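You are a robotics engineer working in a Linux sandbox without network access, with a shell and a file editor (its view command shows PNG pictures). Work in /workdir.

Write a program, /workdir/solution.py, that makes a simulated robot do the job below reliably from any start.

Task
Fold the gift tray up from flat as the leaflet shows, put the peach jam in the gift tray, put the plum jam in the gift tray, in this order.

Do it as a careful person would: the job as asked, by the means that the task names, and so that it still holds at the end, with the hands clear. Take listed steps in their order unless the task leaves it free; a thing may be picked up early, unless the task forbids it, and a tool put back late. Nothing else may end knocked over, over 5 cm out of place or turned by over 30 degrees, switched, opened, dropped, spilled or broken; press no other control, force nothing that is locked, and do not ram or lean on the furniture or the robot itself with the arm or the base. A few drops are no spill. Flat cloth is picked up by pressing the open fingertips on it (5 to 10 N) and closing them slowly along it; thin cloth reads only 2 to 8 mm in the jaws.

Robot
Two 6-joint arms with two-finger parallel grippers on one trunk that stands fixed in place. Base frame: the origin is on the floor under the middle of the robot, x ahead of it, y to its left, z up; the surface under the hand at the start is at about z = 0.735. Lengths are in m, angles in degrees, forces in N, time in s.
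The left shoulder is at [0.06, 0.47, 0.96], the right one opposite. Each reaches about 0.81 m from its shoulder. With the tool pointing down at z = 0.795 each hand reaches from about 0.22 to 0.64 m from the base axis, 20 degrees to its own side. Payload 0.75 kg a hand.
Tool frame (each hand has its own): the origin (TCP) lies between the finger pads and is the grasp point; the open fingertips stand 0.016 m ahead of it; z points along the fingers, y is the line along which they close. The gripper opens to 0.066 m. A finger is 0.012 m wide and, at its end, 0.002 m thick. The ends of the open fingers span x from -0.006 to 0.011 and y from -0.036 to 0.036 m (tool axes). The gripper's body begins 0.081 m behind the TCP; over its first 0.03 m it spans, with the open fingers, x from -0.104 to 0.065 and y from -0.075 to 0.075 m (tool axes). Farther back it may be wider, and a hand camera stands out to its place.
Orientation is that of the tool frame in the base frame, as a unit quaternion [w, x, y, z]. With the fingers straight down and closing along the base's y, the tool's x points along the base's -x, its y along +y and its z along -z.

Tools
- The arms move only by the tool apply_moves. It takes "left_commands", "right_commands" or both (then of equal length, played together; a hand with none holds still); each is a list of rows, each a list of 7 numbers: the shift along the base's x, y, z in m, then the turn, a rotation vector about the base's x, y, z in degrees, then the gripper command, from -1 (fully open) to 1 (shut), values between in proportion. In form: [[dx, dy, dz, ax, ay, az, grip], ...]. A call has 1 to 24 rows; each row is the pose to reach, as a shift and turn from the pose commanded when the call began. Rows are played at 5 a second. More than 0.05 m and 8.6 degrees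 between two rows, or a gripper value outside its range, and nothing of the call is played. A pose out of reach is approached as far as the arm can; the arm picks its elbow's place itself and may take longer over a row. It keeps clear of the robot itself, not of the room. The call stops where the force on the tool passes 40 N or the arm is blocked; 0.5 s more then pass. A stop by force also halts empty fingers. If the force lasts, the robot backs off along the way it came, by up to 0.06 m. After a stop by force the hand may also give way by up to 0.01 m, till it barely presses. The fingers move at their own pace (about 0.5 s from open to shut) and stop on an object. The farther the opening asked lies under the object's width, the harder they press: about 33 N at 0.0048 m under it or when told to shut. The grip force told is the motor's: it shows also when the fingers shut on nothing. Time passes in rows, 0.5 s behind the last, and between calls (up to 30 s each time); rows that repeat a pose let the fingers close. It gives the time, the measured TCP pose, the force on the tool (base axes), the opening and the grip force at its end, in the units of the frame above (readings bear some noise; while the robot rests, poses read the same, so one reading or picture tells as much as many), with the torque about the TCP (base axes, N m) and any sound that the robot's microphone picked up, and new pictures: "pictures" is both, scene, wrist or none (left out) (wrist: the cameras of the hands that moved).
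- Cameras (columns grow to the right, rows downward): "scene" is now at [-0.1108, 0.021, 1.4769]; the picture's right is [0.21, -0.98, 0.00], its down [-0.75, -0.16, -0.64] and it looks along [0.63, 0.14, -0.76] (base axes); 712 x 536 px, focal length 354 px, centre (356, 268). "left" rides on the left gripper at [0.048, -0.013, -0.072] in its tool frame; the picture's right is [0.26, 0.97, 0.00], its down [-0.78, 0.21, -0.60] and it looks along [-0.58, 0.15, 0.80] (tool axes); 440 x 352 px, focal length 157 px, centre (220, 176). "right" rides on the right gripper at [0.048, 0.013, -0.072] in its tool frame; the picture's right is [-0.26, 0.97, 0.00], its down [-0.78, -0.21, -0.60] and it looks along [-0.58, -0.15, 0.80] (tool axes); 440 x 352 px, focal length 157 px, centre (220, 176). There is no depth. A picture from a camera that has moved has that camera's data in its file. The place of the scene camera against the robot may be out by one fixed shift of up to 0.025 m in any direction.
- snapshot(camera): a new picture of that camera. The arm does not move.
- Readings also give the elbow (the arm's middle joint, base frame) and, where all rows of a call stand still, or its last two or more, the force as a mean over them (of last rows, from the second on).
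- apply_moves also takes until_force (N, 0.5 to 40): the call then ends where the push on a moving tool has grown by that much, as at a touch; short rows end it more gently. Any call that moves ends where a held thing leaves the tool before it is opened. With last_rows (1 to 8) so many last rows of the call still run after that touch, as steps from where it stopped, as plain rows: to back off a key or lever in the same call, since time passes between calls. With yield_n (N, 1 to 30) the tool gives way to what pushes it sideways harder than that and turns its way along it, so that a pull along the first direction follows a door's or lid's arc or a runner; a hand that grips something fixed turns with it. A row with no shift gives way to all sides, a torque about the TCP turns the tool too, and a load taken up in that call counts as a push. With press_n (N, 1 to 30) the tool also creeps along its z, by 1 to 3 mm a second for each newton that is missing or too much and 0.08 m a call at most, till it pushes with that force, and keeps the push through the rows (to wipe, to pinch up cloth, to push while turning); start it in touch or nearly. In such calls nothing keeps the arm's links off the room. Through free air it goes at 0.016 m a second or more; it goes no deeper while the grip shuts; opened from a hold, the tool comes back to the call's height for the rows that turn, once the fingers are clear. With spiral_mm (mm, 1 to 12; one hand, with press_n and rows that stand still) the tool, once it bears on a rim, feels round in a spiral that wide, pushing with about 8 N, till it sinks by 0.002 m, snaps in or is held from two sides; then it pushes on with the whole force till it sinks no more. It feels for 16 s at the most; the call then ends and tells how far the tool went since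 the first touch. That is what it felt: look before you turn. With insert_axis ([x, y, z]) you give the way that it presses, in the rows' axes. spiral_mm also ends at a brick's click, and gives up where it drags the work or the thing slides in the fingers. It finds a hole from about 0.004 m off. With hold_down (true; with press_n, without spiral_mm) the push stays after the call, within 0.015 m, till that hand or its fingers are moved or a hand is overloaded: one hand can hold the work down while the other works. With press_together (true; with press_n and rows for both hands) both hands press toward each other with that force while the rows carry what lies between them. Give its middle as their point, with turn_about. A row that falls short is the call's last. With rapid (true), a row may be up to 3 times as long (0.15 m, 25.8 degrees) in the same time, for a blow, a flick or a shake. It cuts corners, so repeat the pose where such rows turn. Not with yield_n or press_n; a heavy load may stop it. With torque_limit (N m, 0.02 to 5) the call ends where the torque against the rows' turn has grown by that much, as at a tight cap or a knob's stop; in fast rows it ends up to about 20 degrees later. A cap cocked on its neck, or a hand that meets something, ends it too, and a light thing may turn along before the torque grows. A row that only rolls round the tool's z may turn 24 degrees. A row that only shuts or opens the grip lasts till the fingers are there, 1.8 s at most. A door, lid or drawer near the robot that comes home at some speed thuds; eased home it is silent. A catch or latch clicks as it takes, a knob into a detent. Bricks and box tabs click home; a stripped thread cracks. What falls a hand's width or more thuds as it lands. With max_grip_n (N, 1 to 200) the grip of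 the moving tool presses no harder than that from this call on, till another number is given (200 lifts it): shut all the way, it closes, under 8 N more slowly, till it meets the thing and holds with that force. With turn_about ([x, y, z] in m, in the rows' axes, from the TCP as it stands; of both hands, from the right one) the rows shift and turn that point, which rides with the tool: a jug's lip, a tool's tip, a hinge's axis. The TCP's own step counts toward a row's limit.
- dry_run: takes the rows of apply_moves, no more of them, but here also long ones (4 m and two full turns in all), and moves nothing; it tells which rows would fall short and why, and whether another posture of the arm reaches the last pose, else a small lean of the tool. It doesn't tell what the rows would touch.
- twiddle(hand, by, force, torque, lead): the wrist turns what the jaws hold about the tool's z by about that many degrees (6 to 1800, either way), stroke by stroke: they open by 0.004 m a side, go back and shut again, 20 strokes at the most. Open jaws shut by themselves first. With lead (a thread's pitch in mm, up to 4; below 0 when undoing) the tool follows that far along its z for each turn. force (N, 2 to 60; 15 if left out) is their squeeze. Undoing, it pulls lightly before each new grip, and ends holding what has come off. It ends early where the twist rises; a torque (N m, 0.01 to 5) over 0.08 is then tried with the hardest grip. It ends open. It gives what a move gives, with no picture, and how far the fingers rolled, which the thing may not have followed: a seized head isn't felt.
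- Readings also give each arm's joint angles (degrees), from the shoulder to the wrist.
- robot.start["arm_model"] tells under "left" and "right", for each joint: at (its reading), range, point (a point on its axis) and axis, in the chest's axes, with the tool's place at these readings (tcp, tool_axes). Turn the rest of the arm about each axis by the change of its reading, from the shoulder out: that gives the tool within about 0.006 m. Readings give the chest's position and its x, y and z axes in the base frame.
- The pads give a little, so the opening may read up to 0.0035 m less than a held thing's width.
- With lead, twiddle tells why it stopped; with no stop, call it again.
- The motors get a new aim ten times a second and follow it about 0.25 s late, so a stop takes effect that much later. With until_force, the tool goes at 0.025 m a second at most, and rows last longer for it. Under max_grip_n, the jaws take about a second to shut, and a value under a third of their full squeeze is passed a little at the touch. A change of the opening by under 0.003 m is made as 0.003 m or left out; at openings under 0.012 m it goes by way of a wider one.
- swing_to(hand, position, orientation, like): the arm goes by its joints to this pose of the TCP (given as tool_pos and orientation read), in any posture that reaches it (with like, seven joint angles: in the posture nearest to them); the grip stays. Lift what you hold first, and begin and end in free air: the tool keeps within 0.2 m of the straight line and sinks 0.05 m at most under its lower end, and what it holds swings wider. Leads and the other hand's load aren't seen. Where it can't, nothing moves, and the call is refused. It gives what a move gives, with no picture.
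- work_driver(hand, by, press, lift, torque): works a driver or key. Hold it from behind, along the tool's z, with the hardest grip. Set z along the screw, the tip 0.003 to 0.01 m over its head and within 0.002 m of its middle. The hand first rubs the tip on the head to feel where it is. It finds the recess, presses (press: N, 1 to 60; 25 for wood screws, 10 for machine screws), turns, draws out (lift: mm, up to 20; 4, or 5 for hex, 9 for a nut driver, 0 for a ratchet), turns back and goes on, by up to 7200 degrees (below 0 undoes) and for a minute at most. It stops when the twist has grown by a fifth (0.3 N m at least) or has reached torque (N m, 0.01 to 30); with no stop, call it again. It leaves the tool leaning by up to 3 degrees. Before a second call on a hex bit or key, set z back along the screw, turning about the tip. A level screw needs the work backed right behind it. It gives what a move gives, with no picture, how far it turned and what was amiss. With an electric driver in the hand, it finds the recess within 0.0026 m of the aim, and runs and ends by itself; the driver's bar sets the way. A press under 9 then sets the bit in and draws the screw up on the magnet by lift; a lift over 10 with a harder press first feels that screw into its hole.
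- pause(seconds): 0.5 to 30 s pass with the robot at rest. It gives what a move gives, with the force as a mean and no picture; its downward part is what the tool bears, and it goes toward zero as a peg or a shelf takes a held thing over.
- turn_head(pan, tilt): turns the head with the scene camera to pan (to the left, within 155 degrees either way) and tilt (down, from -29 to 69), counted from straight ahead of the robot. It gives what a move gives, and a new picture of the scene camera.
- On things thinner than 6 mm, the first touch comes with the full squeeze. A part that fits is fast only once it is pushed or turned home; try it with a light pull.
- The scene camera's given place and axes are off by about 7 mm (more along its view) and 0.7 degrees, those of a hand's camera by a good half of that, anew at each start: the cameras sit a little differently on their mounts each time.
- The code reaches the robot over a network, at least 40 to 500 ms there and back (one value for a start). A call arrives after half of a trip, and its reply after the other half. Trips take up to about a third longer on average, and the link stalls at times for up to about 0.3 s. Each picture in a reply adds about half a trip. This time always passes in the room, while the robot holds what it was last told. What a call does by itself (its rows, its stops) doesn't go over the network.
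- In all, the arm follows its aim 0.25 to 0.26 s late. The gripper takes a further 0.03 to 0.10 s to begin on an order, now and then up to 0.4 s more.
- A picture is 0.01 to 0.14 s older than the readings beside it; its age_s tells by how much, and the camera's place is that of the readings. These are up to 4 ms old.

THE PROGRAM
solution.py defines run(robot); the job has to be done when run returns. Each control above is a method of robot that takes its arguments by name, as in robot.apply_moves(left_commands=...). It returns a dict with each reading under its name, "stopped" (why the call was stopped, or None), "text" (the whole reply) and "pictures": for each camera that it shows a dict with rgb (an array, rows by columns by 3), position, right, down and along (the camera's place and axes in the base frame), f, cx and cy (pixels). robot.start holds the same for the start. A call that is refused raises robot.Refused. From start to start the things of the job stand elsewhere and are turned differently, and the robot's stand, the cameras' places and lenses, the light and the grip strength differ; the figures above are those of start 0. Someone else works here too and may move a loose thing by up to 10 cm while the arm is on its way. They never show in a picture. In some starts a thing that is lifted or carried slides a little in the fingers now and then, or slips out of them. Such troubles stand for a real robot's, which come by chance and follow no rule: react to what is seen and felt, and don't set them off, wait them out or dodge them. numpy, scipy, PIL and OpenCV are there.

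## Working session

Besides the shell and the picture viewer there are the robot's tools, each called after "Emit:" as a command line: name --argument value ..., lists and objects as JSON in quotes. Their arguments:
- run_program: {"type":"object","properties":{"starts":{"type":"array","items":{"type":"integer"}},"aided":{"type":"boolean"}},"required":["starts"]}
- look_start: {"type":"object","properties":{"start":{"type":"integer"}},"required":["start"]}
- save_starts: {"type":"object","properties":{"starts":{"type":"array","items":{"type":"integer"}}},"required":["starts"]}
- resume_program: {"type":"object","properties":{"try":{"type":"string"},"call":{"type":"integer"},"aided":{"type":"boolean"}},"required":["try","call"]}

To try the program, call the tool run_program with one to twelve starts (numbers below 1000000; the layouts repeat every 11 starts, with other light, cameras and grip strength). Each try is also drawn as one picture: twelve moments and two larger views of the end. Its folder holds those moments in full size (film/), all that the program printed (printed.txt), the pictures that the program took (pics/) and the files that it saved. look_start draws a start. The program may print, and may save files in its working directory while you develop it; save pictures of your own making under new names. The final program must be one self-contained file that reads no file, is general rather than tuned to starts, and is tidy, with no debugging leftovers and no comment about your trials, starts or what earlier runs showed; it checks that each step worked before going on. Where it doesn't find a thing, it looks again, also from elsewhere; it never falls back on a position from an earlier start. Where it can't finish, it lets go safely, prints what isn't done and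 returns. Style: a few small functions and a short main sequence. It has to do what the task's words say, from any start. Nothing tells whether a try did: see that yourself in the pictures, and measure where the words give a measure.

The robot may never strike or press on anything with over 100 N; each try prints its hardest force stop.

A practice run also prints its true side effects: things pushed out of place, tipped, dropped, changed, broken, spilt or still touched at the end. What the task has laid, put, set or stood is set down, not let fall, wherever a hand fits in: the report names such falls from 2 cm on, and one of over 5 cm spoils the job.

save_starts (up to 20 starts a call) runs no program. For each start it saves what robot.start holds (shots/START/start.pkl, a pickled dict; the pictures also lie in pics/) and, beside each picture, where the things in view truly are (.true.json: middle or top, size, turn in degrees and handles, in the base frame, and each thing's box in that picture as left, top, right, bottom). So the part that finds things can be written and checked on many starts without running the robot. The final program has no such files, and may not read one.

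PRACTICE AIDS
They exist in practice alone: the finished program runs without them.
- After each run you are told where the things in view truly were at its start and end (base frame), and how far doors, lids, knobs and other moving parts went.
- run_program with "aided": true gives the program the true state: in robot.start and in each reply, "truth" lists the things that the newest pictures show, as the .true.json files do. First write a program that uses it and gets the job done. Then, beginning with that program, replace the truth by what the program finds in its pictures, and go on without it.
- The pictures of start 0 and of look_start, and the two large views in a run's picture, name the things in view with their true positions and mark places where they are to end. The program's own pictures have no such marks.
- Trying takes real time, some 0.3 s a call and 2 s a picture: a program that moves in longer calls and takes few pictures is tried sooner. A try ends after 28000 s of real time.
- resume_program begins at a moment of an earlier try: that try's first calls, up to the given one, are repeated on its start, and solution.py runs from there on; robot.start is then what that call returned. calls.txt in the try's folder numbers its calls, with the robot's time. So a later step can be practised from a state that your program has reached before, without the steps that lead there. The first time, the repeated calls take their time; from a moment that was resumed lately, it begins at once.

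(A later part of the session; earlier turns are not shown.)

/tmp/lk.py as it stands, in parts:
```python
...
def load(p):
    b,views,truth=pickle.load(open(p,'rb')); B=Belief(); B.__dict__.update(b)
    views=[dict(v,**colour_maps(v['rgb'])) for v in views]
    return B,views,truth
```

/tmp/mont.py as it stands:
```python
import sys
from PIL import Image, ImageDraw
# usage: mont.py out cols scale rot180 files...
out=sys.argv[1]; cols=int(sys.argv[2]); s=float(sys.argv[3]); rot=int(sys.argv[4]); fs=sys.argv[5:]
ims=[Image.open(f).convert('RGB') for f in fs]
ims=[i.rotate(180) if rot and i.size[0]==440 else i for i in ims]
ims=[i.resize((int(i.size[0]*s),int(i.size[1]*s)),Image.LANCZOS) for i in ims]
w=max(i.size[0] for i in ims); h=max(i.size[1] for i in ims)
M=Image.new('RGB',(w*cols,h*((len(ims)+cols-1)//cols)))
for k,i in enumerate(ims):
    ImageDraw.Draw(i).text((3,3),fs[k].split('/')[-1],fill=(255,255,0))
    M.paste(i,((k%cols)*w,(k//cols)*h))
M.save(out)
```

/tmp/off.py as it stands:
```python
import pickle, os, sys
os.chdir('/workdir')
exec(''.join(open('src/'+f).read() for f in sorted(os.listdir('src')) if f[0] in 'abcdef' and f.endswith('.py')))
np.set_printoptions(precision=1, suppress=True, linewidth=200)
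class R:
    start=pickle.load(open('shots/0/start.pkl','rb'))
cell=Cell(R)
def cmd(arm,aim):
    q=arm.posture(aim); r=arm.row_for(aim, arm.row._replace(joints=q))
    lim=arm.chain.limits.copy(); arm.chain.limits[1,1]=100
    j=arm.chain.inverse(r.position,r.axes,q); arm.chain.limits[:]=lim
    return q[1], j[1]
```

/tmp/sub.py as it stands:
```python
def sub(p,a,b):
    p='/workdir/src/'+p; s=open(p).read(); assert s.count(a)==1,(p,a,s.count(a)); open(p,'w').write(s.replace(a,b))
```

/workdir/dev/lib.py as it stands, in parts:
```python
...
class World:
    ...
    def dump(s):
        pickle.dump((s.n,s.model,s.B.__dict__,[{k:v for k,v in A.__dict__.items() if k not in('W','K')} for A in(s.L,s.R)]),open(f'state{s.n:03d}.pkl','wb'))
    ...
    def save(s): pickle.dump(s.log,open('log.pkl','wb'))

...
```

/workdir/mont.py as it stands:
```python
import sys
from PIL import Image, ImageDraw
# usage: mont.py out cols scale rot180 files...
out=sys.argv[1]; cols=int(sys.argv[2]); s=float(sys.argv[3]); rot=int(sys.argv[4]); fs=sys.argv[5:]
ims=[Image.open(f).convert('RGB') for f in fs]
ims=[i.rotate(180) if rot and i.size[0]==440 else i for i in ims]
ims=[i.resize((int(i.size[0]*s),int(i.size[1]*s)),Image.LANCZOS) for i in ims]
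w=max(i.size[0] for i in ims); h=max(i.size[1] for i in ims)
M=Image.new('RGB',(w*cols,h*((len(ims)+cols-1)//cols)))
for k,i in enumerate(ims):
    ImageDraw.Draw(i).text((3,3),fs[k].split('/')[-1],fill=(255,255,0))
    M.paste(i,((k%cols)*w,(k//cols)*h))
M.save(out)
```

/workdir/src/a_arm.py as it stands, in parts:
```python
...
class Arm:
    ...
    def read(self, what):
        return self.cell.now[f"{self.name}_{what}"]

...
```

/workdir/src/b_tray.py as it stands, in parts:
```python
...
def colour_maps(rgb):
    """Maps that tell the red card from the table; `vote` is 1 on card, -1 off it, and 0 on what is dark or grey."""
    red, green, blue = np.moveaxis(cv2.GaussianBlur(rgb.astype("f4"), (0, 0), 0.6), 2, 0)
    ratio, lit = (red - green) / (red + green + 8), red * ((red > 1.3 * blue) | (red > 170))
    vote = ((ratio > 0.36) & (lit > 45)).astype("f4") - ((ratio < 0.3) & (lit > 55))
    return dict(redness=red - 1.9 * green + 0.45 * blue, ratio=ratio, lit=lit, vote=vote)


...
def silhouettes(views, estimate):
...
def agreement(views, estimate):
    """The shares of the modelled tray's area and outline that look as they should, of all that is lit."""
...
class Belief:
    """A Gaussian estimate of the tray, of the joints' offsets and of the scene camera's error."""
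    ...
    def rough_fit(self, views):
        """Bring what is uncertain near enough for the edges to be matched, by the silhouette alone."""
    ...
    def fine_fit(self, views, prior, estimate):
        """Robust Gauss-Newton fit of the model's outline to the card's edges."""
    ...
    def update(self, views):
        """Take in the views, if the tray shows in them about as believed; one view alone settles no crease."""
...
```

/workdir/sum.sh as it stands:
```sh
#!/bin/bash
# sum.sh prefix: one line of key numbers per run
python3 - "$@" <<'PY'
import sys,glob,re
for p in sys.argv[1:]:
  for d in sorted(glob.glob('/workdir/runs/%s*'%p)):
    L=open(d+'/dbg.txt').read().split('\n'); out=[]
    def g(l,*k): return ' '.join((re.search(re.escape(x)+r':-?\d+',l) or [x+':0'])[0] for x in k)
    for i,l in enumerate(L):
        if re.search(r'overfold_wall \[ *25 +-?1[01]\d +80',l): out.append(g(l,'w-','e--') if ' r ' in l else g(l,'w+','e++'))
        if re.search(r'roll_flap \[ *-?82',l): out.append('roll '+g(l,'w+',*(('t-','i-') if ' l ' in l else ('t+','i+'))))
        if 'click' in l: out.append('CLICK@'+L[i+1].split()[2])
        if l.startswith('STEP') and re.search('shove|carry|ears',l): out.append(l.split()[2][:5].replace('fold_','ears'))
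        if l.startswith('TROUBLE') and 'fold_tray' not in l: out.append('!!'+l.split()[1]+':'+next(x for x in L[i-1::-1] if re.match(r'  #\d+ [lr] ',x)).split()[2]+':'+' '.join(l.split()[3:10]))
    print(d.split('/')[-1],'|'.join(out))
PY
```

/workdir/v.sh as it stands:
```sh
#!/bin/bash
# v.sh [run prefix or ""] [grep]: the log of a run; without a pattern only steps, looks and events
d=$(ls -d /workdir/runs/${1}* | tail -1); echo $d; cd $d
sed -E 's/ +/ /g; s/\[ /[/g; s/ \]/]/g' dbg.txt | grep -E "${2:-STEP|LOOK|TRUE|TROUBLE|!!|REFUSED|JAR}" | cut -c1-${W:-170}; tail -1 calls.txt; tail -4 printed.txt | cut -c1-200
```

Emit:
run_program --starts '[41207,812346,290015,563391,7758,134522]' --aided true

```text
start 41207: the program ran to its end; ended at 592 s after 294 calls; force stops 0; side effects: none; picture: runs/105_start41207/film.png
truly, at the start (base frame, m): gift tray middle [0.464, -0.081, 0.736], turned -64.0 degrees; peach jam middle [0.624, 0.245, 0.782], turned 102.0 degrees; gift tray inside top [0.468, -0.08, 0.738], turned -64.0 degrees; plum jam middle [0.515, 0.237, 0.782], turned 82.0 degrees; gift tray front wall middle [0.389, -0.118, 0.736], turned to -0.0 degrees (shut 90.0, open 0.0); gift tray left front ear middle [0.341, -0.014, 0.736], turned to -0.0 degrees (shut 90.0, open 0.0); gift tray right front ear middle [0.44, -0.22, 0.736], turned to -0.0 degrees (shut 90.0, open 0.0); gift tray left outer wall middle [0.412, 0.027, 0.736], turned to 0.0 degrees (shut 90.0, open 0.0); gift tray left wall top middle [0.399, 0.053, 0.736], turned to -0.0 degrees (shut 90.0, open 0.0); gift tray right outer wall middle [0.516, -0.189, 0.736], turned to 0.0 degrees (shut 90.0, open 0.0); gift tray left inner wall middle [0.386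, 0.08, 0.736], turned to -0.0 degrees (shut 90.0, open 0.0); gift tray right wall top middle [0.529, -0.216, 0.736], turned to -0.0 degrees (shut 90.0, open 0.0); gift tray back wall middle [0.539, -0.045, 0.736], turned to -0.0 degrees (shut 90.0, open 0.0); gift tray right inner wall middle [0.542, -0.243, 0.736], turned to -0.0 degrees (shut 90.0, open 0.0); gift tray left back ear middle [0.488, 0.057, 0.736], turned to 0.0 degrees (shut 90.0, open 0.0); gift tray right back ear middle [0.588, -0.149, 0.736], turned to -0.0 degrees (shut 90.0, open 0.0)
truly, at the end (base frame, m): gift tray middle [0.349, -0.048, 0.736], turned -89.0 degrees; peach jam middle [0.348, -0.084, 0.773], turned 61.0 degrees; gift tray inside top [0.353, -0.048, 0.738], turned -89.0 degrees; plum jam middle [0.346, -0.003, 0.773], turned 50.0 degrees; gift tray right wall top middle [0.35, -0.138, 0.789], turned to 89.0 degrees (shut 90.0, open 0.0); gift tray right outer wall middle [0.35, -0.142, 0.763], turned to 89.5 degrees (shut 90.0, open 0.0); gift tray right inner wall middle [0.35, -0.135, 0.764], turned to 90.2 degrees (shut 90.0, open 0.0); gift tray right front ear middle [0.318, -0.139, 0.762], turned to 89.5 degrees (shut 90.0, open 0.0); small jam board middle [0.57, 0.241, 0.741], turned 94.0 degrees; gift tray left wall top middle [0.349, 0.042, 0.79], turned to 88.7 degrees (shut 90.0, open 0.0); gift tray left outer wall middle [0.348, 0.045, 0.763], turned to 89.5 degrees (shut 90.0, open 0.0); gift tray back wall middle [0.406, -0.048, 0.763], turned to 89.4 degrees (shut 90.0, open 0.0); gift tray left inner wall middle [0.349, 0.038, 0.764], turned to 90.6 degrees (shut 90.0, open 0.0); gift tray front wall middle [0.293, -0.049, 0.763], turned to 89.9 degrees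 (shut 90.0, open 0.0)
truly, parts that move: gift tray front wall turns from 90 (shut) to 0 (open) degrees: -0 at the start, -0 to 158.1 on the way, 89.9 at the end; gift tray left front ear turns from 90 (shut) to 0 (open) degrees: -0 at the start, -69.4 to 138.2 on the way, 89.5 at the end; gift tray right front ear turns from 90 (shut) to 0 (open) degrees: -0 at the start, -69.4 to 136.9 on the way, 89.5 at the end; gift tray left outer wall turns from 90 (shut) to 0 (open) degrees: 0 at the start, 0 to 90.5 on the way, 89.5 at the end; gift tray left wall top turns from 90 (shut) to 0 (open) degrees: -0 at the start, -0 to 99.3 on the way, 88.7 at the end; gift tray right outer wall turns from 90 (shut) to 0 (open) degrees: 0 at the start, 0 to 90.5 on the way, 89.5 at the end; gift tray left inner wall turns from 90 (shut) to 0 (open) degrees: -0 at the start, -0 to 109.5 on the way, 90.6 at the end; gift tray right wall top turns from 90 (shut) to 0 (open) degrees: -0 at the start, -0 to 99.3 on the way, 89 at the end
All done.

start 812346: the program ran to its end; ended at 520 s after 277 calls; force stops 0; side effects: none; picture: runs/105_start812346/film.png
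truly, at the start (base frame, m): gift tray middle [0.42, -0.04, 0.736], turned 162.0 degrees; peach jam middle [0.447, 0.326, 0.782], turned -121.0 degrees; gift tray inside top [0.419, -0.044, 0.738], turned 162.0 degrees; plum jam middle [0.532, 0.256, 0.782], turned -141.0 degrees; small jam board middle [0.49, 0.291, 0.741], turned -129.0 degrees; gift tray right outer wall middle [0.306, -0.003, 0.736], turned to 0.0 degrees (shut 90.0, open 0.0); gift tray right back ear middle [0.286, -0.082, 0.736], turned to -0.0 degrees (shut 90.0, open 0.0); gift tray back wall middle [0.394, -0.119, 0.736], turned to -0.0 degrees (shut 90.0, open 0.0); gift tray right wall top middle [0.278, 0.007, 0.736], turned to -0.0 degrees (shut 90.0, open 0.0); gift tray right front ear middle [0.337, 0.073, 0.736], turned to -0.0 degrees (shut 90.0, open 0.0); gift tray right inner wall middle [0.25, 0.016, 0.736], turned to -0.0 degrees (shut 90.0, open 0.0); gift tray front wall middle [0.447, 0.039, 0.736], turned to -0.0 degrees (shut 90.0, open 0.0); gift tray left outer wall middle [0.534, -0.078, 0.736], turned to 0.0 degrees (shut 90.0, open 0.0); gift tray left back ear middle [0.503, -0.154, 0.736], turned to 0.0 degrees (shut 90.0, open 0.0); gift tray left front ear middle [0.555, 0.001, 0.736], turned to -0.0 degrees (shut 90.0, open 0.0); gift tray left wall top middle [0.562, -0.088, 0.736], turned to -0.0 degrees (shut 90.0, open 0.0)
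truly, at the end (base frame, m): gift tray middle [0.344, -0.045, 0.736], turned 91.0 degrees; peach jam middle [0.343, -0.081, 0.773], turned -165.0 degrees; gift tray inside top [0.34, -0.045, 0.738], turned 91.0 degrees; plum jam middle [0.337, -0.005, 0.773], turned -177.0 degrees; small jam board middle [0.49, 0.291, 0.741], turned -129.0 degrees; gift tray left wall top middle [0.345, -0.136, 0.79], turned to 87.6 degrees (shut 90.0, open 0.0); gift tray left outer wall middle [0.345, -0.139, 0.763], turned to 89.5 degrees (shut 90.0, open 0.0); gift tray left inner wall middle [0.345, -0.132, 0.764], turned to 91.6 degrees (shut 90.0, open 0.0); gift tray left back ear middle [0.314, -0.136, 0.762], turned to 89.5 degrees (shut 90.0, open 0.0); gift tray right wall top middle [0.343, 0.045, 0.789], turned to 89.6 degrees (shut 90.0, open 0.0); gift tray right outer wall middle [0.343, 0.048, 0.763], turned to 89.5 degrees (shut 90.0, open 0.0); gift tray front wall middle [0.401, -0.045, 0.763], turned to 89.4 degrees (shut 90.0, open 0.0); gift tray back wall middle [0.288, -0.046, 0.763], turned to 90.2 degrees (shut 90.0, open 0.0); gift tray right inner wall middle [0.343, 0.041, 0.763], turned to 89.6 degrees (shut 90.0, open 0.0)
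truly, parts that move: gift tray right outer wall turns from 90 (shut) to 0 (open) degrees: 0 at the start, 0 to 90.5 on the way, 89.5 at the end; gift tray right back ear turns from 90 (shut) to 0 (open) degrees: -0 at the start, -70.4 to 139.5 on the way, 89.5 at the end; gift tray back wall turns from 90 (shut) to 0 (open) degrees: -0 at the start, -0 to 158.4 on the way, 90.2 at the end; gift tray right wall top turns from 90 (shut) to 0 (open) degrees: -0 at the start, -0.1 to 99 on the way, 89.6 at the end; gift tray right front ear turns from 90 (shut) to 0 (open) degrees: -0 at the start, -49.3 to 145.6 on the way, 89.5 at the end; gift tray right inner wall turns from 90 (shut) to 0 (open) degrees: -0 at the start, -0 to 99.8 on the way, 89.6 at the end; gift tray front wall turns from 90 (shut) to 0 (open) degrees: -0 at the start, -0 to 152.1 on the way, 89.4 at the end; gift tray left outer wall turns from 90 (shut) to 0 (open) degrees: 0 at the start, 0 to 90.5 on the way, 89.5 at the end
All done.

start 290015: the program ran to its end; ended at 578 s after 288 calls; force stops 0; side effects: none; picture: runs/105_start290015/film.png
truly, at the start (base frame, m): gift tray middle [0.42, -0.012, 0.736], turned -66.0 degrees; peach jam middle [0.559, 0.241, 0.782], turned 71.0 degrees; gift tray inside top [0.423, -0.01, 0.738], turned -66.0 degrees; plum jam middle [0.461, 0.292, 0.782], turned 51.0 degrees; gift tray front wall middle [0.344, -0.047, 0.736], turned to -0.0 degrees (shut 90.0, open 0.0); small jam board middle [0.51, 0.267, 0.741], turned 63.0 degrees; gift tray left front ear middle [0.298, 0.058, 0.736], turned to -0.0 degrees (shut 90.0, open 0.0); gift tray right front ear middle [0.393, -0.15, 0.736], turned to -0.0 degrees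 (shut 90.0, open 0.0); gift tray left outer wall middle [0.37, 0.097, 0.736], turned to 0.0 degrees (shut 90.0, open 0.0); gift tray right outer wall middle [0.469, -0.121, 0.736], turned to 0.0 degrees (shut 90.0, open 0.0); gift tray left wall top middle [0.358, 0.124, 0.736], turned to -0.0 degrees (shut 90.0, open 0.0); gift tray right wall top middle [0.482, -0.148, 0.736], turned to -0.0 degrees (shut 90.0, open 0.0); gift tray back wall middle [0.495, 0.022, 0.736], turned to -0.0 degrees (shut 90.0, open 0.0); gift tray left inner wall middle [0.345, 0.151, 0.736], turned to -0.0 degrees (shut 90.0, open 0.0); gift tray right inner wall middle [0.494, -0.175, 0.736], turned to -0.0 degrees (shut 90.0, open 0.0); gift tray left back ear middle [0.447, 0.126, 0.736], turned to 0.0 degrees (shut 90.0, open 0.0)
truly, at the end (base frame, m): gift tray middle [0.345, -0.045, 0.736], turned -89.0 degrees; peach jam middle [0.348, -0.086, 0.773], turned 30.0 degrees; gift tray inside top [0.349, -0.045, 0.738], turned -89.0 degrees; plum jam middle [0.345, -0.007, 0.773], turned 17.0 degrees; small jam board middle [0.51, 0.267, 0.741], turned 63.0 degrees; gift tray right wall top middle [0.346, -0.135, 0.79], turned to 83.3 degrees (shut 90.0, open 0.0); gift tray right outer wall middle [0.346, -0.138, 0.763], turned to 89.5 degrees (shut 90.0, open 0.0); gift tray right inner wall middle [0.346, -0.131, 0.764], turned to 95.9 degrees (shut 90.0, open 0.0); gift tray right front ear middle [0.314, -0.135, 0.762], turned to 89.5 degrees (shut 90.0, open 0.0); gift tray left wall top middle [0.344, 0.045, 0.79], turned to 87.1 degrees (shut 90.0, open 0.0); gift tray left outer wall middle [0.344, 0.049, 0.763], turned to 89.5 degrees (shut 90.0, open 0.0); gift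 tray back wall middle [0.402, -0.044, 0.763], turned to 89.4 degrees (shut 90.0, open 0.0); gift tray left inner wall middle [0.344, 0.042, 0.764], turned to 92.1 degrees (shut 90.0, open 0.0)
truly, parts that move: gift tray front wall turns from 90 (shut) to 0 (open) degrees: -0 at the start, -0 to 157.7 on the way, 90.2 at the end; gift tray left front ear turns from 90 (shut) to 0 (open) degrees: -0 at the start, -68 to 138.2 on the way, 89.5 at the end; gift tray right front ear turns from 90 (shut) to 0 (open) degrees: -0 at the start, -68 to 135.3 on the way, 89.5 at the end; gift tray left outer wall turns from 90 (shut) to 0 (open) degrees: 0 at the start, 0 to 90.5 on the way, 89.5 at the end; gift tray right outer wall turns from 90 (shut) to 0 (open) degrees: 0 at the start, 0 to 90.5 on the way, 89.5 at the end; gift tray left wall top turns from 90 (shut) to 0 (open) degrees: -0 at the start, -0.1 to 99.4 on the way, 87.1 at the end; gift tray right wall top turns from 90 (shut) to 0 (open) degrees: -0 at the start, -0.3 to 98.5 on the way, 83.3 at the end; gift tray back wall turns from 90 (shut) to 0 (open) degrees: -0 at the start, -0 to 158.6 on the way, 89.4 at the end
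All done.

start 563391: the program ran to its end; ended at 631 s after 286 calls; force stops 0; side effects: none; picture: runs/105_start563391/film.png
truly, at the start (base frame, m): gift tray middle [0.496, -0.041, 0.736], turned -59.0 degrees; peach jam middle [0.385, 0.29, 0.782], turned -121.0 degrees; gift tray inside top [0.5, -0.039, 0.738], turned -59.0 degrees; plum jam middle [0.47, 0.22, 0.782], turned -141.0 degrees; gift tray front wall middle [0.425, -0.084, 0.736], turned to -0.0 degrees (shut 90.0, open 0.0); gift tray left front ear middle [0.367, 0.015, 0.736], turned to -0.0 degrees (shut 90.0, open 0.0); small jam board middle [0.428, 0.255, 0.741], turned -129.0 degrees; gift tray left outer wall middle [0.435, 0.062, 0.736], turned to 0.0 degrees (shut 90.0, open 0.0); gift tray left inner wall middle [0.404, 0.113, 0.736], turned to -0.0 degrees (shut 90.0, open 0.0); gift tray right front ear middle [0.485, -0.181, 0.736], turned to -0.0 degrees (shut 90.0, open 0.0); gift tray left wall top middle [0.419, 0.087, 0.736], turned to -0.0 degrees (shut 90.0, open 0.0); gift tray right outer wall middle [0.558, -0.144, 0.736], turned to 0.0 degrees (shut 90.0, open 0.0); gift tray left back ear middle [0.508, 0.099, 0.736], turned to 0.0 degrees (shut 90.0, open 0.0); gift tray back wall middle [0.568, 0.002, 0.736], turned to -0.0 degrees (shut 90.0, open 0.0); gift tray right wall top middle [0.573, -0.17, 0.736], turned to -0.0 degrees (shut 90.0, open 0.0); gift tray right inner wall middle [0.589, -0.195, 0.736], turned to -0.0 degrees (shut 90.0, open 0.0)
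truly, at the end (base frame, m): gift tray middle [0.342, -0.048, 0.736], turned -91.0 degrees; peach jam middle [0.342, -0.085, 0.773], turned -155.0 degrees; gift tray inside top [0.346, -0.048, 0.738], turned -91.0 degrees; plum jam middle [0.343, -0.006, 0.773], turned -169.0 degrees; small jam board middle [0.428, 0.255, 0.741], turned -129.0 degrees; gift tray right wall top middle [0.341, -0.139, 0.79], turned to 88.4 degrees (shut 90.0, open 0.0); gift tray right outer wall middle [0.341, -0.142, 0.763], turned to 89.5 degrees (shut 90.0, open 0.0); gift tray right inner wall middle [0.341, -0.135, 0.764], turned to 90.8 degrees (shut 90.0, open 0.0); gift tray right front ear middle [0.309, -0.138, 0.762], turned to 89.5 degrees (shut 90.0, open 0.0); gift tray left wall top middle [0.343, 0.042, 0.79], turned to 88.1 degrees (shut 90.0, open 0.0); gift tray back wall middle [0.399, -0.049, 0.763], turned to 89.4 degrees (shut 90.0, open 0.0); gift tray left outer wall middle [0.343, 0.045, 0.763], turned to 89.5 degrees (shut 90.0, open 0.0); gift tray front wall middle [0.285, -0.047, 0.763], turned to 90.1 degrees (shut 90.0, open 0.0); gift tray left inner wall middle [0.343, 0.038, 0.764], turned to 91.2 degrees (shut 90.0, open 0.0)
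truly, parts that move: gift tray front wall turns from 90 (shut) to 0 (open) degrees: -0 at the start, -0 to 149.3 on the way, 90.1 at the end; gift tray left front ear turns from 90 (shut) to 0 (open) degrees: -0 at the start, -38.1 to 136.5 on the way, 89.5 at the end; gift tray left outer wall turns from 90 (shut) to 0 (open) degrees: 0 at the start, 0 to 90.5 on the way, 89.5 at the end; gift tray left inner wall turns from 90 (shut) to 0 (open) degrees: -0 at the start, -0 to 108.9 on the way, 91.2 at the end; gift tray right front ear turns from 90 (shut) to 0 (open) degrees: -0 at the start, -38.1 to 135.5 on the way, 89.5 at the end; gift tray left wall top turns from 90 (shut) to 0 (open) degrees: -0 at the start, -0.1 to 99.3 on the way, 88.1 at the end; gift tray right outer wall turns from 90 (shut) to 0 (open) degrees: 0 at the start, 0 to 90.5 on the way, 89.5 at the end; gift tray left back ear turns from 90 (shut) to 0 (open) degrees: 0 at the start, -69.9 to 146.1 on the way, 89.5 at the end
All done.

start 7758: the program ran to its end; ended at 632 s after 309 calls; force stops 1, the hardest at 40 N; side effects: none; picture: runs/105_start7758/film.png
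truly, at the start (base frame, m): gift tray middle [0.482, -0.06, 0.736], turned -79.0 degrees; peach jam middle [0.546, 0.294, 0.782], turned 128.0 degrees; gift tray inside top [0.486, -0.059, 0.738], turned -79.0 degrees; plum jam middle [0.451, 0.239, 0.782], turned 108.0 degrees; gift tray left inner wall middle [0.448, 0.116, 0.736], turned to -0.0 degrees (shut 90.0, open 0.0); small jam board middle [0.499, 0.266, 0.741], turned 120.0 degrees; gift tray left wall top middle [0.453, 0.087, 0.736], turned to -0.0 degrees (shut 90.0, open 0.0); gift tray left front ear middle [0.38, 0.037, 0.736], turned to -0.0 degrees (shut 90.0, open 0.0); gift tray left outer wall middle [0.459, 0.058, 0.736], turned to 0.0 degrees (shut 90.0, open 0.0); gift tray left back ear middle [0.54, 0.068, 0.736], turned to 0.0 degrees (shut 90.0, open 0.0); gift tray front wall middle [0.401, -0.076, 0.736], turned to -0.0 degrees (shut 90.0, open 0.0); gift tray right front ear middle [0.424, -0.188, 0.736], turned to -0.0 degrees (shut 90.0, open 0.0); gift tray right outer wall middle [0.505, -0.178, 0.736], turned to 0.0 degrees (shut 90.0, open 0.0); gift tray right wall top middle [0.511, -0.207, 0.736], turned to -0.0 degrees (shut 90.0, open 0.0); gift tray back wall middle [0.564, -0.044, 0.736], turned to -0.0 degrees (shut 90.0, open 0.0); gift tray right inner wall middle [0.517, -0.236, 0.736], turned to -0.0 degrees (shut 90.0, open 0.0)
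truly, at the end (base frame, m): gift tray middle [0.352, -0.049, 0.736], turned -91.0 degrees; peach jam middle [0.351, -0.085, 0.773], turned 86.0 degrees; gift tray inside top [0.356, -0.049, 0.738], turned -91.0 degrees; plum jam middle [0.355, -0.012, 0.773], turned 84.0 degrees; small jam board middle [0.499, 0.266, 0.741], turned 120.0 degrees; gift tray right wall top middle [0.351, -0.139, 0.79], turned to 87.9 degrees (shut 90.0, open 0.0); gift tray right outer wall middle [0.351, -0.143, 0.763], turned to 89.5 degrees (shut 90.0, open 0.0); gift tray right inner wall middle [0.351, -0.135, 0.764], turned to 91.3 degrees (shut 90.0, open 0.0); gift tray right front ear middle [0.319, -0.139, 0.762], turned to 89.5 degrees (shut 90.0, open 0.0); gift tray left wall top middle [0.354, 0.041, 0.79], turned to 87.0 degrees (shut 90.0, open 0.0); gift tray back wall middle [0.409, -0.05, 0.763], turned to 89.4 degrees (shut 90.0, open 0.0); gift tray left outer wall middle [0.354, 0.045, 0.763], turned to 89.5 degrees (shut 90.0, open 0.0); gift tray front wall middle [0.296, -0.048, 0.763], turned to 90.0 degrees (shut 90.0, open 0.0); gift tray left inner wall middle [0.353, 0.037, 0.764], turned to 92.2 degrees (shut 90.0, open 0.0)
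truly, parts that move: gift tray left inner wall turns from 90 (shut) to 0 (open) degrees: -0 at the start, -0 to 109.8 on the way, 92.2 at the end; gift tray left wall top turns from 90 (shut) to 0 (open) degrees: -0 at the start, -0.1 to 99.3 on the way, 87 at the end; gift tray left front ear turns from 90 (shut) to 0 (open) degrees: -0 at the start, -60.8 to 138.2 on the way, 89.5 at the end; gift tray left outer wall turns from 90 (shut) to 0 (open) degrees: 0 at the start, -0.1 to 90.5 on the way, 89.5 at the end; gift tray left back ear turns from 90 (shut) to 0 (open) degrees: 0 at the start, -68.9 to 145.7 on the way, 89.5 at the end; gift tray front wall turns from 90 (shut) to 0 (open) degrees: -0 at the start, -0 to 155.5 on the way, 90 at the end; gift tray right front ear turns from 90 (shut) to 0 (open) degrees: -0 at the start, -60.8 to 133.9 on the way, 89.5 at the end; gift tray right outer wall turns from 90 (shut) to 0 (open) degrees: 0 at the start, 0 to 90.5 on the way, 89.5 at the end
Beginning anew: stopped in row 1 (left hand): the force on the tool passed its limit at 40 N (the readings are from after the stop); the commanded pose is now the measured one
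Beginning anew: stopped in row 11 (left hand): the held thing left the tool; the commanded pose is now the measured one
All done.

start 134522: the program ran to its end; ended at 595 s after 289 calls; force stops 0; side effects: none; picture: runs/105_start134522/film.png
truly, at the start (base frame, m): gift tray middle [0.482, -0.06, 0.736], turned -79.0 degrees; peach jam middle [0.546, 0.294, 0.782], turned 128.0 degrees; gift tray inside top [0.486, -0.059, 0.738], turned -79.0 degrees; plum jam middle [0.451, 0.239, 0.782], turned 108.0 degrees; gift tray right front ear middle [0.424, -0.188, 0.736], turned to -0.0 degrees (shut 90.0, open 0.0); gift tray front wall middle [0.401, -0.076, 0.736], turned to -0.0 degrees (shut 90.0, open 0.0); gift tray right outer wall middle [0.505, -0.178, 0.736], turned to 0.0 degrees (shut 90.0, open 0.0); gift tray right wall top middle [0.511, -0.207, 0.736], turned to -0.0 degrees (shut 90.0, open 0.0); gift tray right inner wall middle [0.517, -0.236, 0.736], turned to -0.0 degrees (shut 90.0, open 0.0); gift tray left front ear middle [0.38, 0.037, 0.736], turned to -0.0 degrees (shut 90.0, open 0.0); gift tray right back ear middle [0.584, -0.157, 0.736], turned to -0.0 degrees (shut 90.0, open 0.0); gift tray back wall middle [0.564, -0.044, 0.736], turned to -0.0 degrees (shut 90.0, open 0.0); gift tray left outer wall middle [0.459, 0.058, 0.736], turned to 0.0 degrees (shut 90.0, open 0.0); gift tray left wall top middle [0.453, 0.087, 0.736], turned to -0.0 degrees (shut 90.0, open 0.0); gift tray left back ear middle [0.54, 0.068, 0.736], turned to 0.0 degrees (shut 90.0, open 0.0); gift tray left inner wall middle [0.448, 0.116, 0.736], turned to -0.0 degrees (shut 90.0, open 0.0)
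truly, at the end (base frame, m): gift tray middle [0.349, -0.049, 0.736], turned -90.0 degrees; peach jam middle [0.349, -0.085, 0.773], turned 85.0 degrees; gift tray inside top [0.353, -0.049, 0.738], turned -90.0 degrees; plum jam middle [0.346, -0.006, 0.773], turned 80.0 degrees; small jam board middle [0.499, 0.266, 0.741], turned 120.0 degrees; gift tray right wall top middle [0.349, -0.14, 0.79], turned to 86.3 degrees (shut 90.0, open 0.0); gift tray right outer wall middle [0.349, -0.143, 0.763], turned to 89.5 degrees (shut 90.0, open 0.0); gift tray right inner wall middle [0.349, -0.136, 0.764], turned to 92.9 degrees (shut 90.0, open 0.0); gift tray right front ear middle [0.317, -0.139, 0.762], turned to 89.5 degrees (shut 90.0, open 0.0); gift tray left wall top middle [0.35, 0.041, 0.79], turned to 88.2 degrees (shut 90.0, open 0.0); gift tray back wall middle [0.406, -0.05, 0.763], turned to 89.4 degrees (shut 90.0, open 0.0); gift tray left outer wall middle [0.35, 0.044, 0.763], turned to 89.5 degrees (shut 90.0, open 0.0); gift tray front wall middle [0.293, -0.049, 0.763], turned to 90.2 degrees (shut 90.0, open 0.0); gift tray left inner wall middle [0.35, 0.037, 0.764], turned to 91.0 degrees (shut 90.0, open 0.0)
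truly, parts that move: gift tray right front ear turns from 90 (shut) to 0 (open) degrees: -0 at the start, -66.4 to 136.7 on the way, 89.5 at the end; gift tray front wall turns from 90 (shut) to 0 (open) degrees: -0 at the start, -0 to 157.2 on the way, 90.2 at the end; gift tray right outer wall turns from 90 (shut) to 0 (open) degrees: 0 at the start, 0 to 90.5 on the way, 89.5 at the end; gift tray right wall top turns from 90 (shut) to 0 (open) degrees: -0 at the start, -0 to 99.4 on the way, 86.3 at the end; gift tray right inner wall turns from 90 (shut) to 0 (open) degrees: -0 at the start, -0 to 109.4 on the way, 92.9 at the end; gift tray left front ear turns from 90 (shut) to 0 (open) degrees: -0 at the start, -66.4 to 140.7 on the way, 89.5 at the end; gift tray right back ear turns from 90 (shut) to 0 (open) degrees: -0 at the start, -72.5 to 148.2 on the way, 89.5 at the end; gift tray back wall turns from 90 (shut) to 0 (open) degrees: -0 at the start, -0 to 159 on the way, 89.4 at the end
All done.
```

```bash
cd /workdir; ./sum.sh 105; grep -h "JAR" runs/105*/dbg.txt | grep -c None; grep -h "LOOK" runs/105*/dbg.txt | awk '{print $5, $6}' | sort -n | head -2;  grep -h "LOOK" runs/105*/dbg.txt | awk '{print $6, $5}' | sort -n | head -2; python3 -c "print([s%11 for s in [41207, 812346, 290015, 563391, 7758, 134522]])"
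```

```text
105_start134522 shove|w-:88 e--:-19|w-:93 e--:-35|carry|w+:88 e++:-20|w+:95 e++:-40|carry|ears|ears|roll w+:88 t-:99 i-:55|CLICK@seat_tabs|roll w+:88 t+:99 i+:54|CLICK@seat_tabs
105_start290015 shove|w-:88 e--:-20|w-:94 e--:-36|w+:88 e++:-18|w+:94 e++:-39|carry|ears|ears|roll w+:88 t-:99 i-:51|CLICK@seat_tabs|roll w+:88 t+:98 i+:54|CLICK@seat_tabs
105_start41207 shove|w-:88 e--:-19|w-:94 e--:-38|carry|w+:88 e++:-18|w+:94 e++:-39|carry|ears|ears|roll w+:88 t-:99 i-:56|CLICK@seat_tabs|roll w+:88 t+:99 i+:55|CLICK@seat_tabs
105_start563391 shove|w-:88 e--:-18|carry|w+:88 e++:-17|w+:94 e++:-38|carry|ears|ears|roll w+:89 t-:99 i-:56|CLICK@seat_tabs|roll w+:89 t+:99 i+:58|CLICK@seat_tabs
105_start7758 shove|!!#56:pry_wall:stopped in row 1 (left hand): the|w-:91 e--:-32|carry|w+:87 e++:-16|w+:94 e++:-37|carry|ears|ears|roll w+:88 t-:99 i-:55|CLICK@seat_tabs|roll w+:88 t+:99 i+:55|CLICK@seat_tabs|!!#287:pack_jar:stopped in row 11 (left hand): the
105_start812346 shove|w-:88 e--:-19|w-:94 e--:-38|carry|w+:89 e++:-24|carry|ears|ears|roll w+:86 t-:99 i-:53|CLICK@roll_flap|roll w+:88 t+:99 i+:56|CLICK@seat_tabs
0
0.86 0.75
0.86 0.76
0.75 0.86
0.76 0.86
[1, 7, 0, 4, 3, 3]
```

```bash
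cd /workdir; W=150 ./v.sh 105_start7758 "." | sed -n '/STEP #2[0-9][0-9] pack_jar plum/,$p' | sed -E 's/ w\+:.*//' | grep -v "^ TRUE" | head -24; grep -H -A1 -E "agr 0.86 0.7" runs/105*/dbg.txt | sed -E 's/ +/ /g; s/runs.105_//; s/dbg.txt//' | cut -c1-190
```

```text
STEP #280 pack_jar plum
 JAR #281 peach scene [351 -85 812] true [0.351, -0.085, 0.773] tilt 0
 JAR #281 plum scene [453 245 812] true [0.451, 0.239, 0.782] tilt 0
 LOOK #282 s agr 0.97 0.97 (351 -49 -91)
 #283 l pick_jar [-303 85 110] d [1 2 4] F5 w63.8 | (352 -49 -91)
 JAR #284 plum left [454 237 812] true [0.451, 0.239, 0.782] tilt 0
 #285 l pick_jar [-285 103 45] d [1 2 3] F5 w63.8 | (352 -49 -91)
 #286 l pick_jar [-285 103 45] d [1 1 2] F8 w50.2 | (352 -49 -91)
 #287 !! heard: thud stopped in row 11 (left hand): the held thing left the tool; the commanded pose is now the measured one
 #287 l pack_jar [-115 32 133] d [0 0 0] F6 w0.0 | (352 -49 -91)
TROUBLE #287 pack_jar stopped in row 11 (left hand): the held thing left the tool; the commanded pose is now the measured one
STEP #287 pack_jar plum
 #288 l park [-115 32 133] d [1 1 0] F6 w0.0 | (352 -49 -91)
 #290 l park [-469 4 245] d [0 -2 -1] F7 w65.9 | (352 -49 -91)
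 JAR #291 peach scene [351 -86 812] true [0.351, -0.085, 0.773] tilt 0
 JAR #291 plum scene [417 125 812] true [0.424, 0.122, 0.77] tilt 0
 LOOK #292 s agr 0.97 0.97 (351 -49 -91)
 #293 l pick_jar [-186 52 110] d [0 0 1] F4 w65.9 | (352 -49 -91)
 JAR #294 plum left [424 121 806] true [0.424, 0.122, 0.77] tilt 0
 #295 l pick_jar [-168 74 39] d [0 0 1] F4 w65.9 | (352 -49 -91)
 #296 l pick_jar [-168 74 39] d [0 1 0] F8 w50.5 | (352 -49 -91)
 #297 l pack_jar [-35 2 122] d [-3 -2 -6] F4 w50.5 | (352 -49 -91)
 LOOK #299 sl agr 0.96 0.94 (351 -49 -91)
 #300 l set_down [-35 2 122] d [-3 -1 -6] F17 w50.5 | (352 -49 -91)
start563391/: LOOK #227 sr agr 0.86 0.75 (350 -49 -90) w+:89 w-:90 e++:85 e+-:79 e-+:83 e--:82 o+:52 t+:19 o-:87 t-:86 i-:93 [ 2.9 -1.2 0.7] [-1.4 -2. -0.1]
start563391/- TRUE (343 -47 -90) w+:89 w-:90 e++:85 e+-:86 e-+:90 e--:90 o+:50 t+:19 o-:89 t-:88 i-:91
start563391/: LOOK #227 sr agr 0.86 0.76 (350 -50 -91) w+:90 w-:90 e++:87 e+-:78 e-+:83 e--:82 o+:52 t+:20 i+:-2 o-:88 t-:86 i-:93 [ 2.9 -1.2 0.7] [-1.5 -2. -0. ]
start563391/- TRUE (343 -47 -90) w+:89 w-:90 e++:85 e+-:86 e-+:90 e--:90 o+:50 t+:19 o-:89 t-:88 i-:91
```

```bash
cd /workdir; mkdir -p /tmp/v; ls runs/105_start563391/o227*; python3 mont.py /tmp/v/a.png 2 0.8 0 runs/105_start563391/o227_scene.jpg runs/105_start563391/o227_right.jpg; grep LOOK runs/105_start563391/dbg.txt | awk '{printf "%s %s %s %s | ", $2,$3,$5,$6}'
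```

```text
runs/105_start563391/o227_right.jpg
runs/105_start563391/o227_scene.jpg
#4 s 0.96 0.99 | #9 slr 0.97 0.99 | #16 slr 0.93 0.95 | #25 srl 0.95 0.96 | #42 sr 0.95 0.98 | #59 sr 0.94 0.98 | #66 sr 0.91 0.94 | #71 sr 0.94 0.91 | #78 sr 0.95 0.91 | #83 slr 0.95 0.92 | #98 sl 0.95 0.87 | #105 sl 0.93 0.89 | #112 sl 0.91 0.87 | #117 sr 0.94 0.92 | #124 sr 0.92 0.86 | #129 srl 0.92 0.80 | #143 slr 0.92 0.77 | #148 slr 0.88 0.78 | #162 slr 0.93 0.79 | #167 slr 0.91 0.86 | #188 sl 0.87 0.78 | #207 slr 0.90 0.82 | #212 srl 0.91 0.83 | #227 sr 0.86 0.75 | #227 sr 0.86 0.76 | #246 slr 0.89 0.80 | #250 s 0.91 0.80 | #257 sl 0.90 0.80 | #267 s 0.92 0.88 | #269 s 0.92 0.88 | #276 sl 0.93 0.91 | #286 s 0.93 0.96 | 
```

View /tmp/v/a.png

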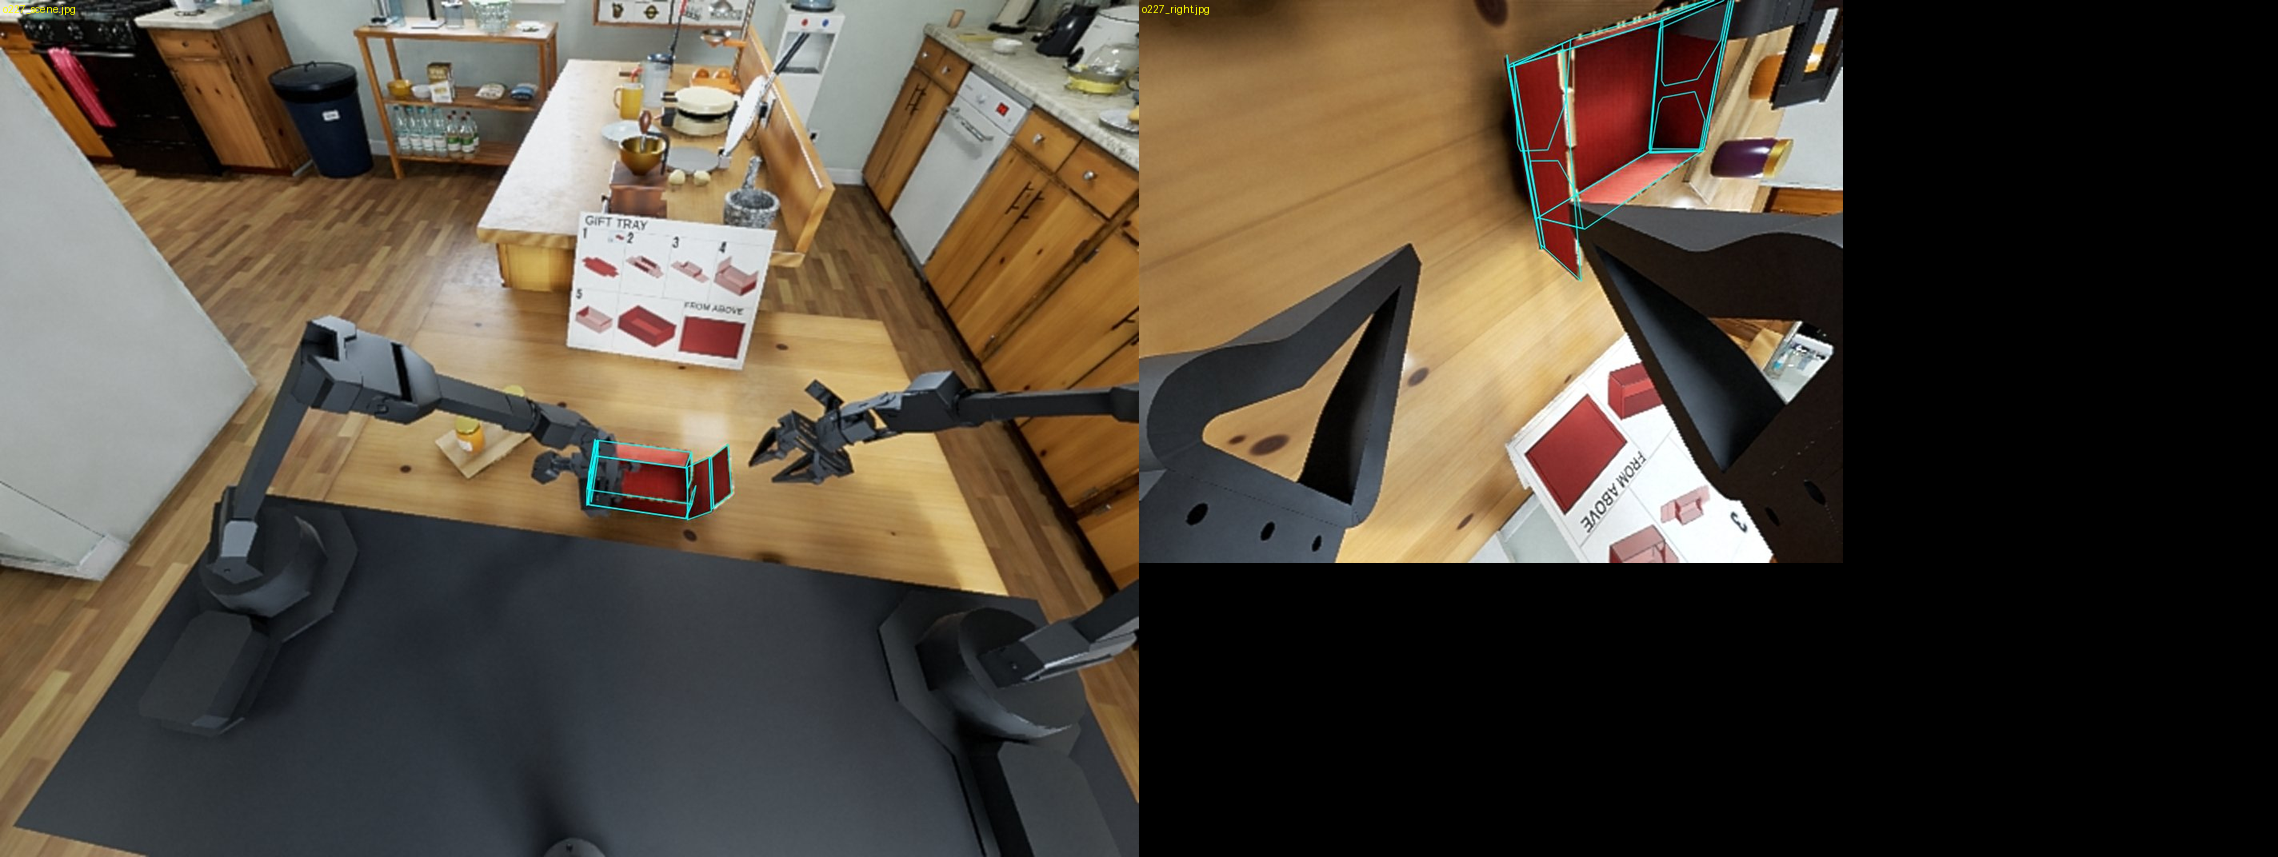

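```bash
cd /workdir; cat /tmp/lk.py | head -30; cat > /tmp/c1.py <<'EOF'
import glob,pickle,sys
exec(''.join(open('/workdir/src/'+f).read() for f in ('a_arm.py','b_tray.py')))
from multiprocessing import Pool
def one(p):
    b,views,tr=pickle.load(open(p,'rb')); B=Belief(); B.__dict__.update(b)
    views=[dict(v,**colour_maps(v['rgb'])) for v in views]
    mean,_=B.fine_fit(views,*B.rough_fit(views)); out=[]
    for v,m in silhouettes(views,mean):
        rgb=cv2.GaussianBlur(v['rgb'].astype('f4'),(0,0),0.6)
        ins=ndimage.binary_erosion(m,iterations=2); ring=ndimage.binary_dilation(m,iterations=25)&~ndimage.binary_dilation(m,iterations=4)
        out.append((v['name'],rgb[ins][::5].astype('u1'),rgb[ring][::5].astype('u1')))
    return p,mean,out
if __name__=='__main__':
    P=[p for d in sorted(glob.glob('/workdir/runs/09[025]_*')+glob.glob('/workdir/runs/105_*')) for p in sorted(glob.glob(d+'/look*.pkl'))]
    print(len(P))
    with Pool() as pool: R=pool.map(one,P,chunksize=4)
    pickle.dump(R,open('/tmp/c1.pkl','wb'))
EOF
nproc; time OMP_NUM_THREADS=1 python3 /tmp/c1.py
```

```text
exec(open('/tmp/off.py').read())
import glob
def load(p):
    b,views,truth=pickle.load(open(p,'rb')); B=Belief(); B.__dict__.update(b)
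    views=[dict(v,**colour_maps(v['rgb'])) for v in views]
    return B,views,truth
2
822
real	2m8.413s
user	4m8.969s
sys	0m3.464s
```

```bash
cd /workdir; cat > /tmp/c2.py <<'EOF'
import pickle,numpy as np,cv2,collections
from PIL import Image
R=pickle.load(open('/tmp/c1.pkl','rb'))
ins=np.concatenate([o[1] for _,_,out in R for o in out]).astype(float); ring=np.concatenate([o[2] for _,_,out in R for o in out]).astype(float)
def feats(x):
    r,g,b=x.T; return (r-g)/(r+g+8),(g-b)/(g+b+8),r
ims=[]
for lo,hi in ((55,130),(130,200),(200,256)):
    H=[]
    for x in (ins,ring):
        a,y,r=feats(x); k=(r>=lo)&(r<hi)
        H.append(np.log10(1+np.histogram2d(y[k],a[k],bins=(100,100),range=((-0.3,0.7),(-0.1,0.9)))[0])[::-1])
    im=np.zeros((100,100,3)); im[...,0]=H[0]/4; im[...,1]=H[1]/4; im[...,2]=H[1]/4
    im=cv2.resize((im.clip(0,1)*255).astype('u1'),None,fx=5,fy=5,interpolation=cv2.INTER_NEAREST)
    for v in (0,0.2,0.3,0.36): cv2.line(im,(int((v+.1)*500),0),(int((v+.1)*500),500),(255,255,0),1)
    for v in (0,0.1,0.2): cv2.line(im,(0,int((0.7-v)*500)),(500,int((0.7-v)*500)),(120,120,255),1)
    ims.append(im)
Image.fromarray(np.hstack(ims)).save('/tmp/v/a.png')
EOF
python3 /tmp/c2.py
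```

```text
(no output)
```

View /tmp/v/a.png

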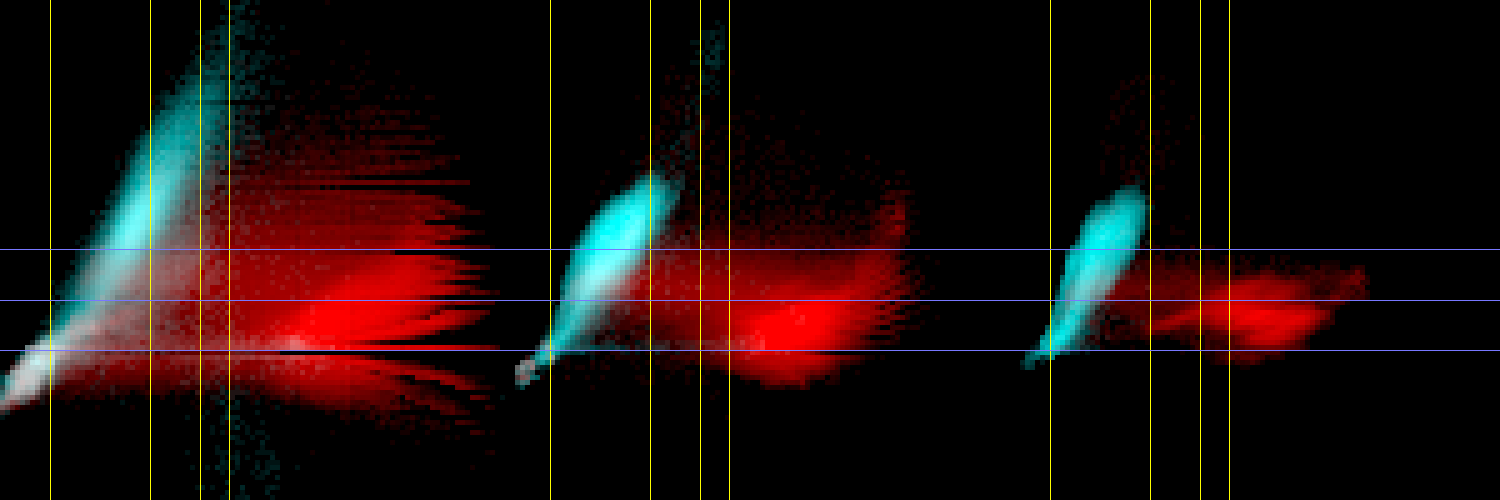

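```bash
cd /workdir; cat > /tmp/c3.py <<'EOF'
import glob,pickle,sys
exec(''.join(open('/workdir/src/'+f).read() for f in ('a_arm.py','b_tray.py')))
from multiprocessing import Pool
def one(p):
    b,views,tr=pickle.load(open(p,'rb')); B=Belief(); B.__dict__.update(b)
    views=[dict(v,**colour_maps(v['rgb'])) for v in views]
    mean,_=B.fine_fit(views,*B.rough_fit(views))
    return p,mean,agreement(views,mean),tr,len(views)
if __name__=='__main__':
    P=[p for d in sorted(glob.glob('/workdir/runs/09[025]_*')+glob.glob('/workdir/runs/105_*')) for p in sorted(glob.glob(d+'/look*.pkl'))]
    with Pool() as pool: R=pool.map(one,P,chunksize=4)
    pickle.dump(R,open(sys.argv[1],'wb'))
EOF
OMP_NUM_THREADS=1 python3 /tmp/c3.py /tmp/old.pkl
cat > /tmp/ed.py <<'EOF'
exec(open('/tmp/sub.py').read())
sub('b_tray.py','''    ratio, lit = (red - green) / (red + green + 8), red * ((red > 1.3 * blue) | (red > 170))
''','''    washed_out = (red > 190) & (red - green > 3 * abs(green - blue) + 25)
    ratio = (red - green) / (red + green + 8) + 0.2 * washed_out
    lit = red * ((red > 1.3 * blue) | (red > 170))
''')
EOF
python3 /tmp/ed.py; OMP_NUM_THREADS=1 python3 /tmp/c3.py /tmp/new.pkl
cat > /tmp/c4.py <<'EOF'
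import pickle,numpy as np,sys
np.set_printoptions(precision=3,suppress=True,linewidth=200)
O,N=(pickle.load(open(f,'rb')) for f in sys.argv[1:3])
for R in (O,N):
    A=np.array([r[2] for r in R]); print(np.percentile(A,[0,0.5,1,5,50],axis=0).T)
    E=np.array([r[1][:15]-r[3] for r in R if r[3] is not None and r[4]>1]); print(' rms',np.sqrt((E**2).mean(0))*np.r_[1000,1000,[1]*13])
for r in sorted(N,key=lambda r:min(r[2][0]-0.85,r[2][1]-0.75))[:8]: print(r[0][14:],np.round(r[2],2))
D=np.array([abs(o[1][:15]-n[1][:15]) for o,n in zip(O,N)]); print(D.max(0)*np.r_[1000,1000,[1]*13])
EOF
python3 /tmp/c4.py /tmp/old.pkl /tmp/new.pkl
```

```text
[[0.858 0.893 0.908 0.927 0.972]
 [0.757 0.787 0.799 0.889 0.973]]
 rms [2.998 2.396 0.493 1.187 1.663 1.568 3.319 4.845 5.407 0.728 0.929 0.953 0.874 1.322 1.244]
[[0.885 0.91  0.916 0.931 0.973]
 [0.788 0.811 0.848 0.9   0.973]]
 rms [2.992 2.396 0.493 1.144 1.662 1.562 3.318 4.843 5.411 0.725 0.929 0.945 0.877 1.322 1.244]
105_start563391/look188.pkl [0.89 0.89]
090_start106/look124.pkl [0.93 0.79]
090_start111/look124.pkl [0.91 0.8 ]
090_start110/look121.pkl [0.94 0.8 ]
090_start111/look188.pkl [0.9 0.9]
105_start563391/look227.pkl [0.9  0.95]
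095_start159761/look216.pkl [0.9  0.97]
090_start113/look132.pkl [0.94 0.81]
[2.093 1.256 0.465 2.866 1.179 3.05  0.778 1.266 0.883 1.148 0.121 1.347 2.273 0.188 0.186]
```

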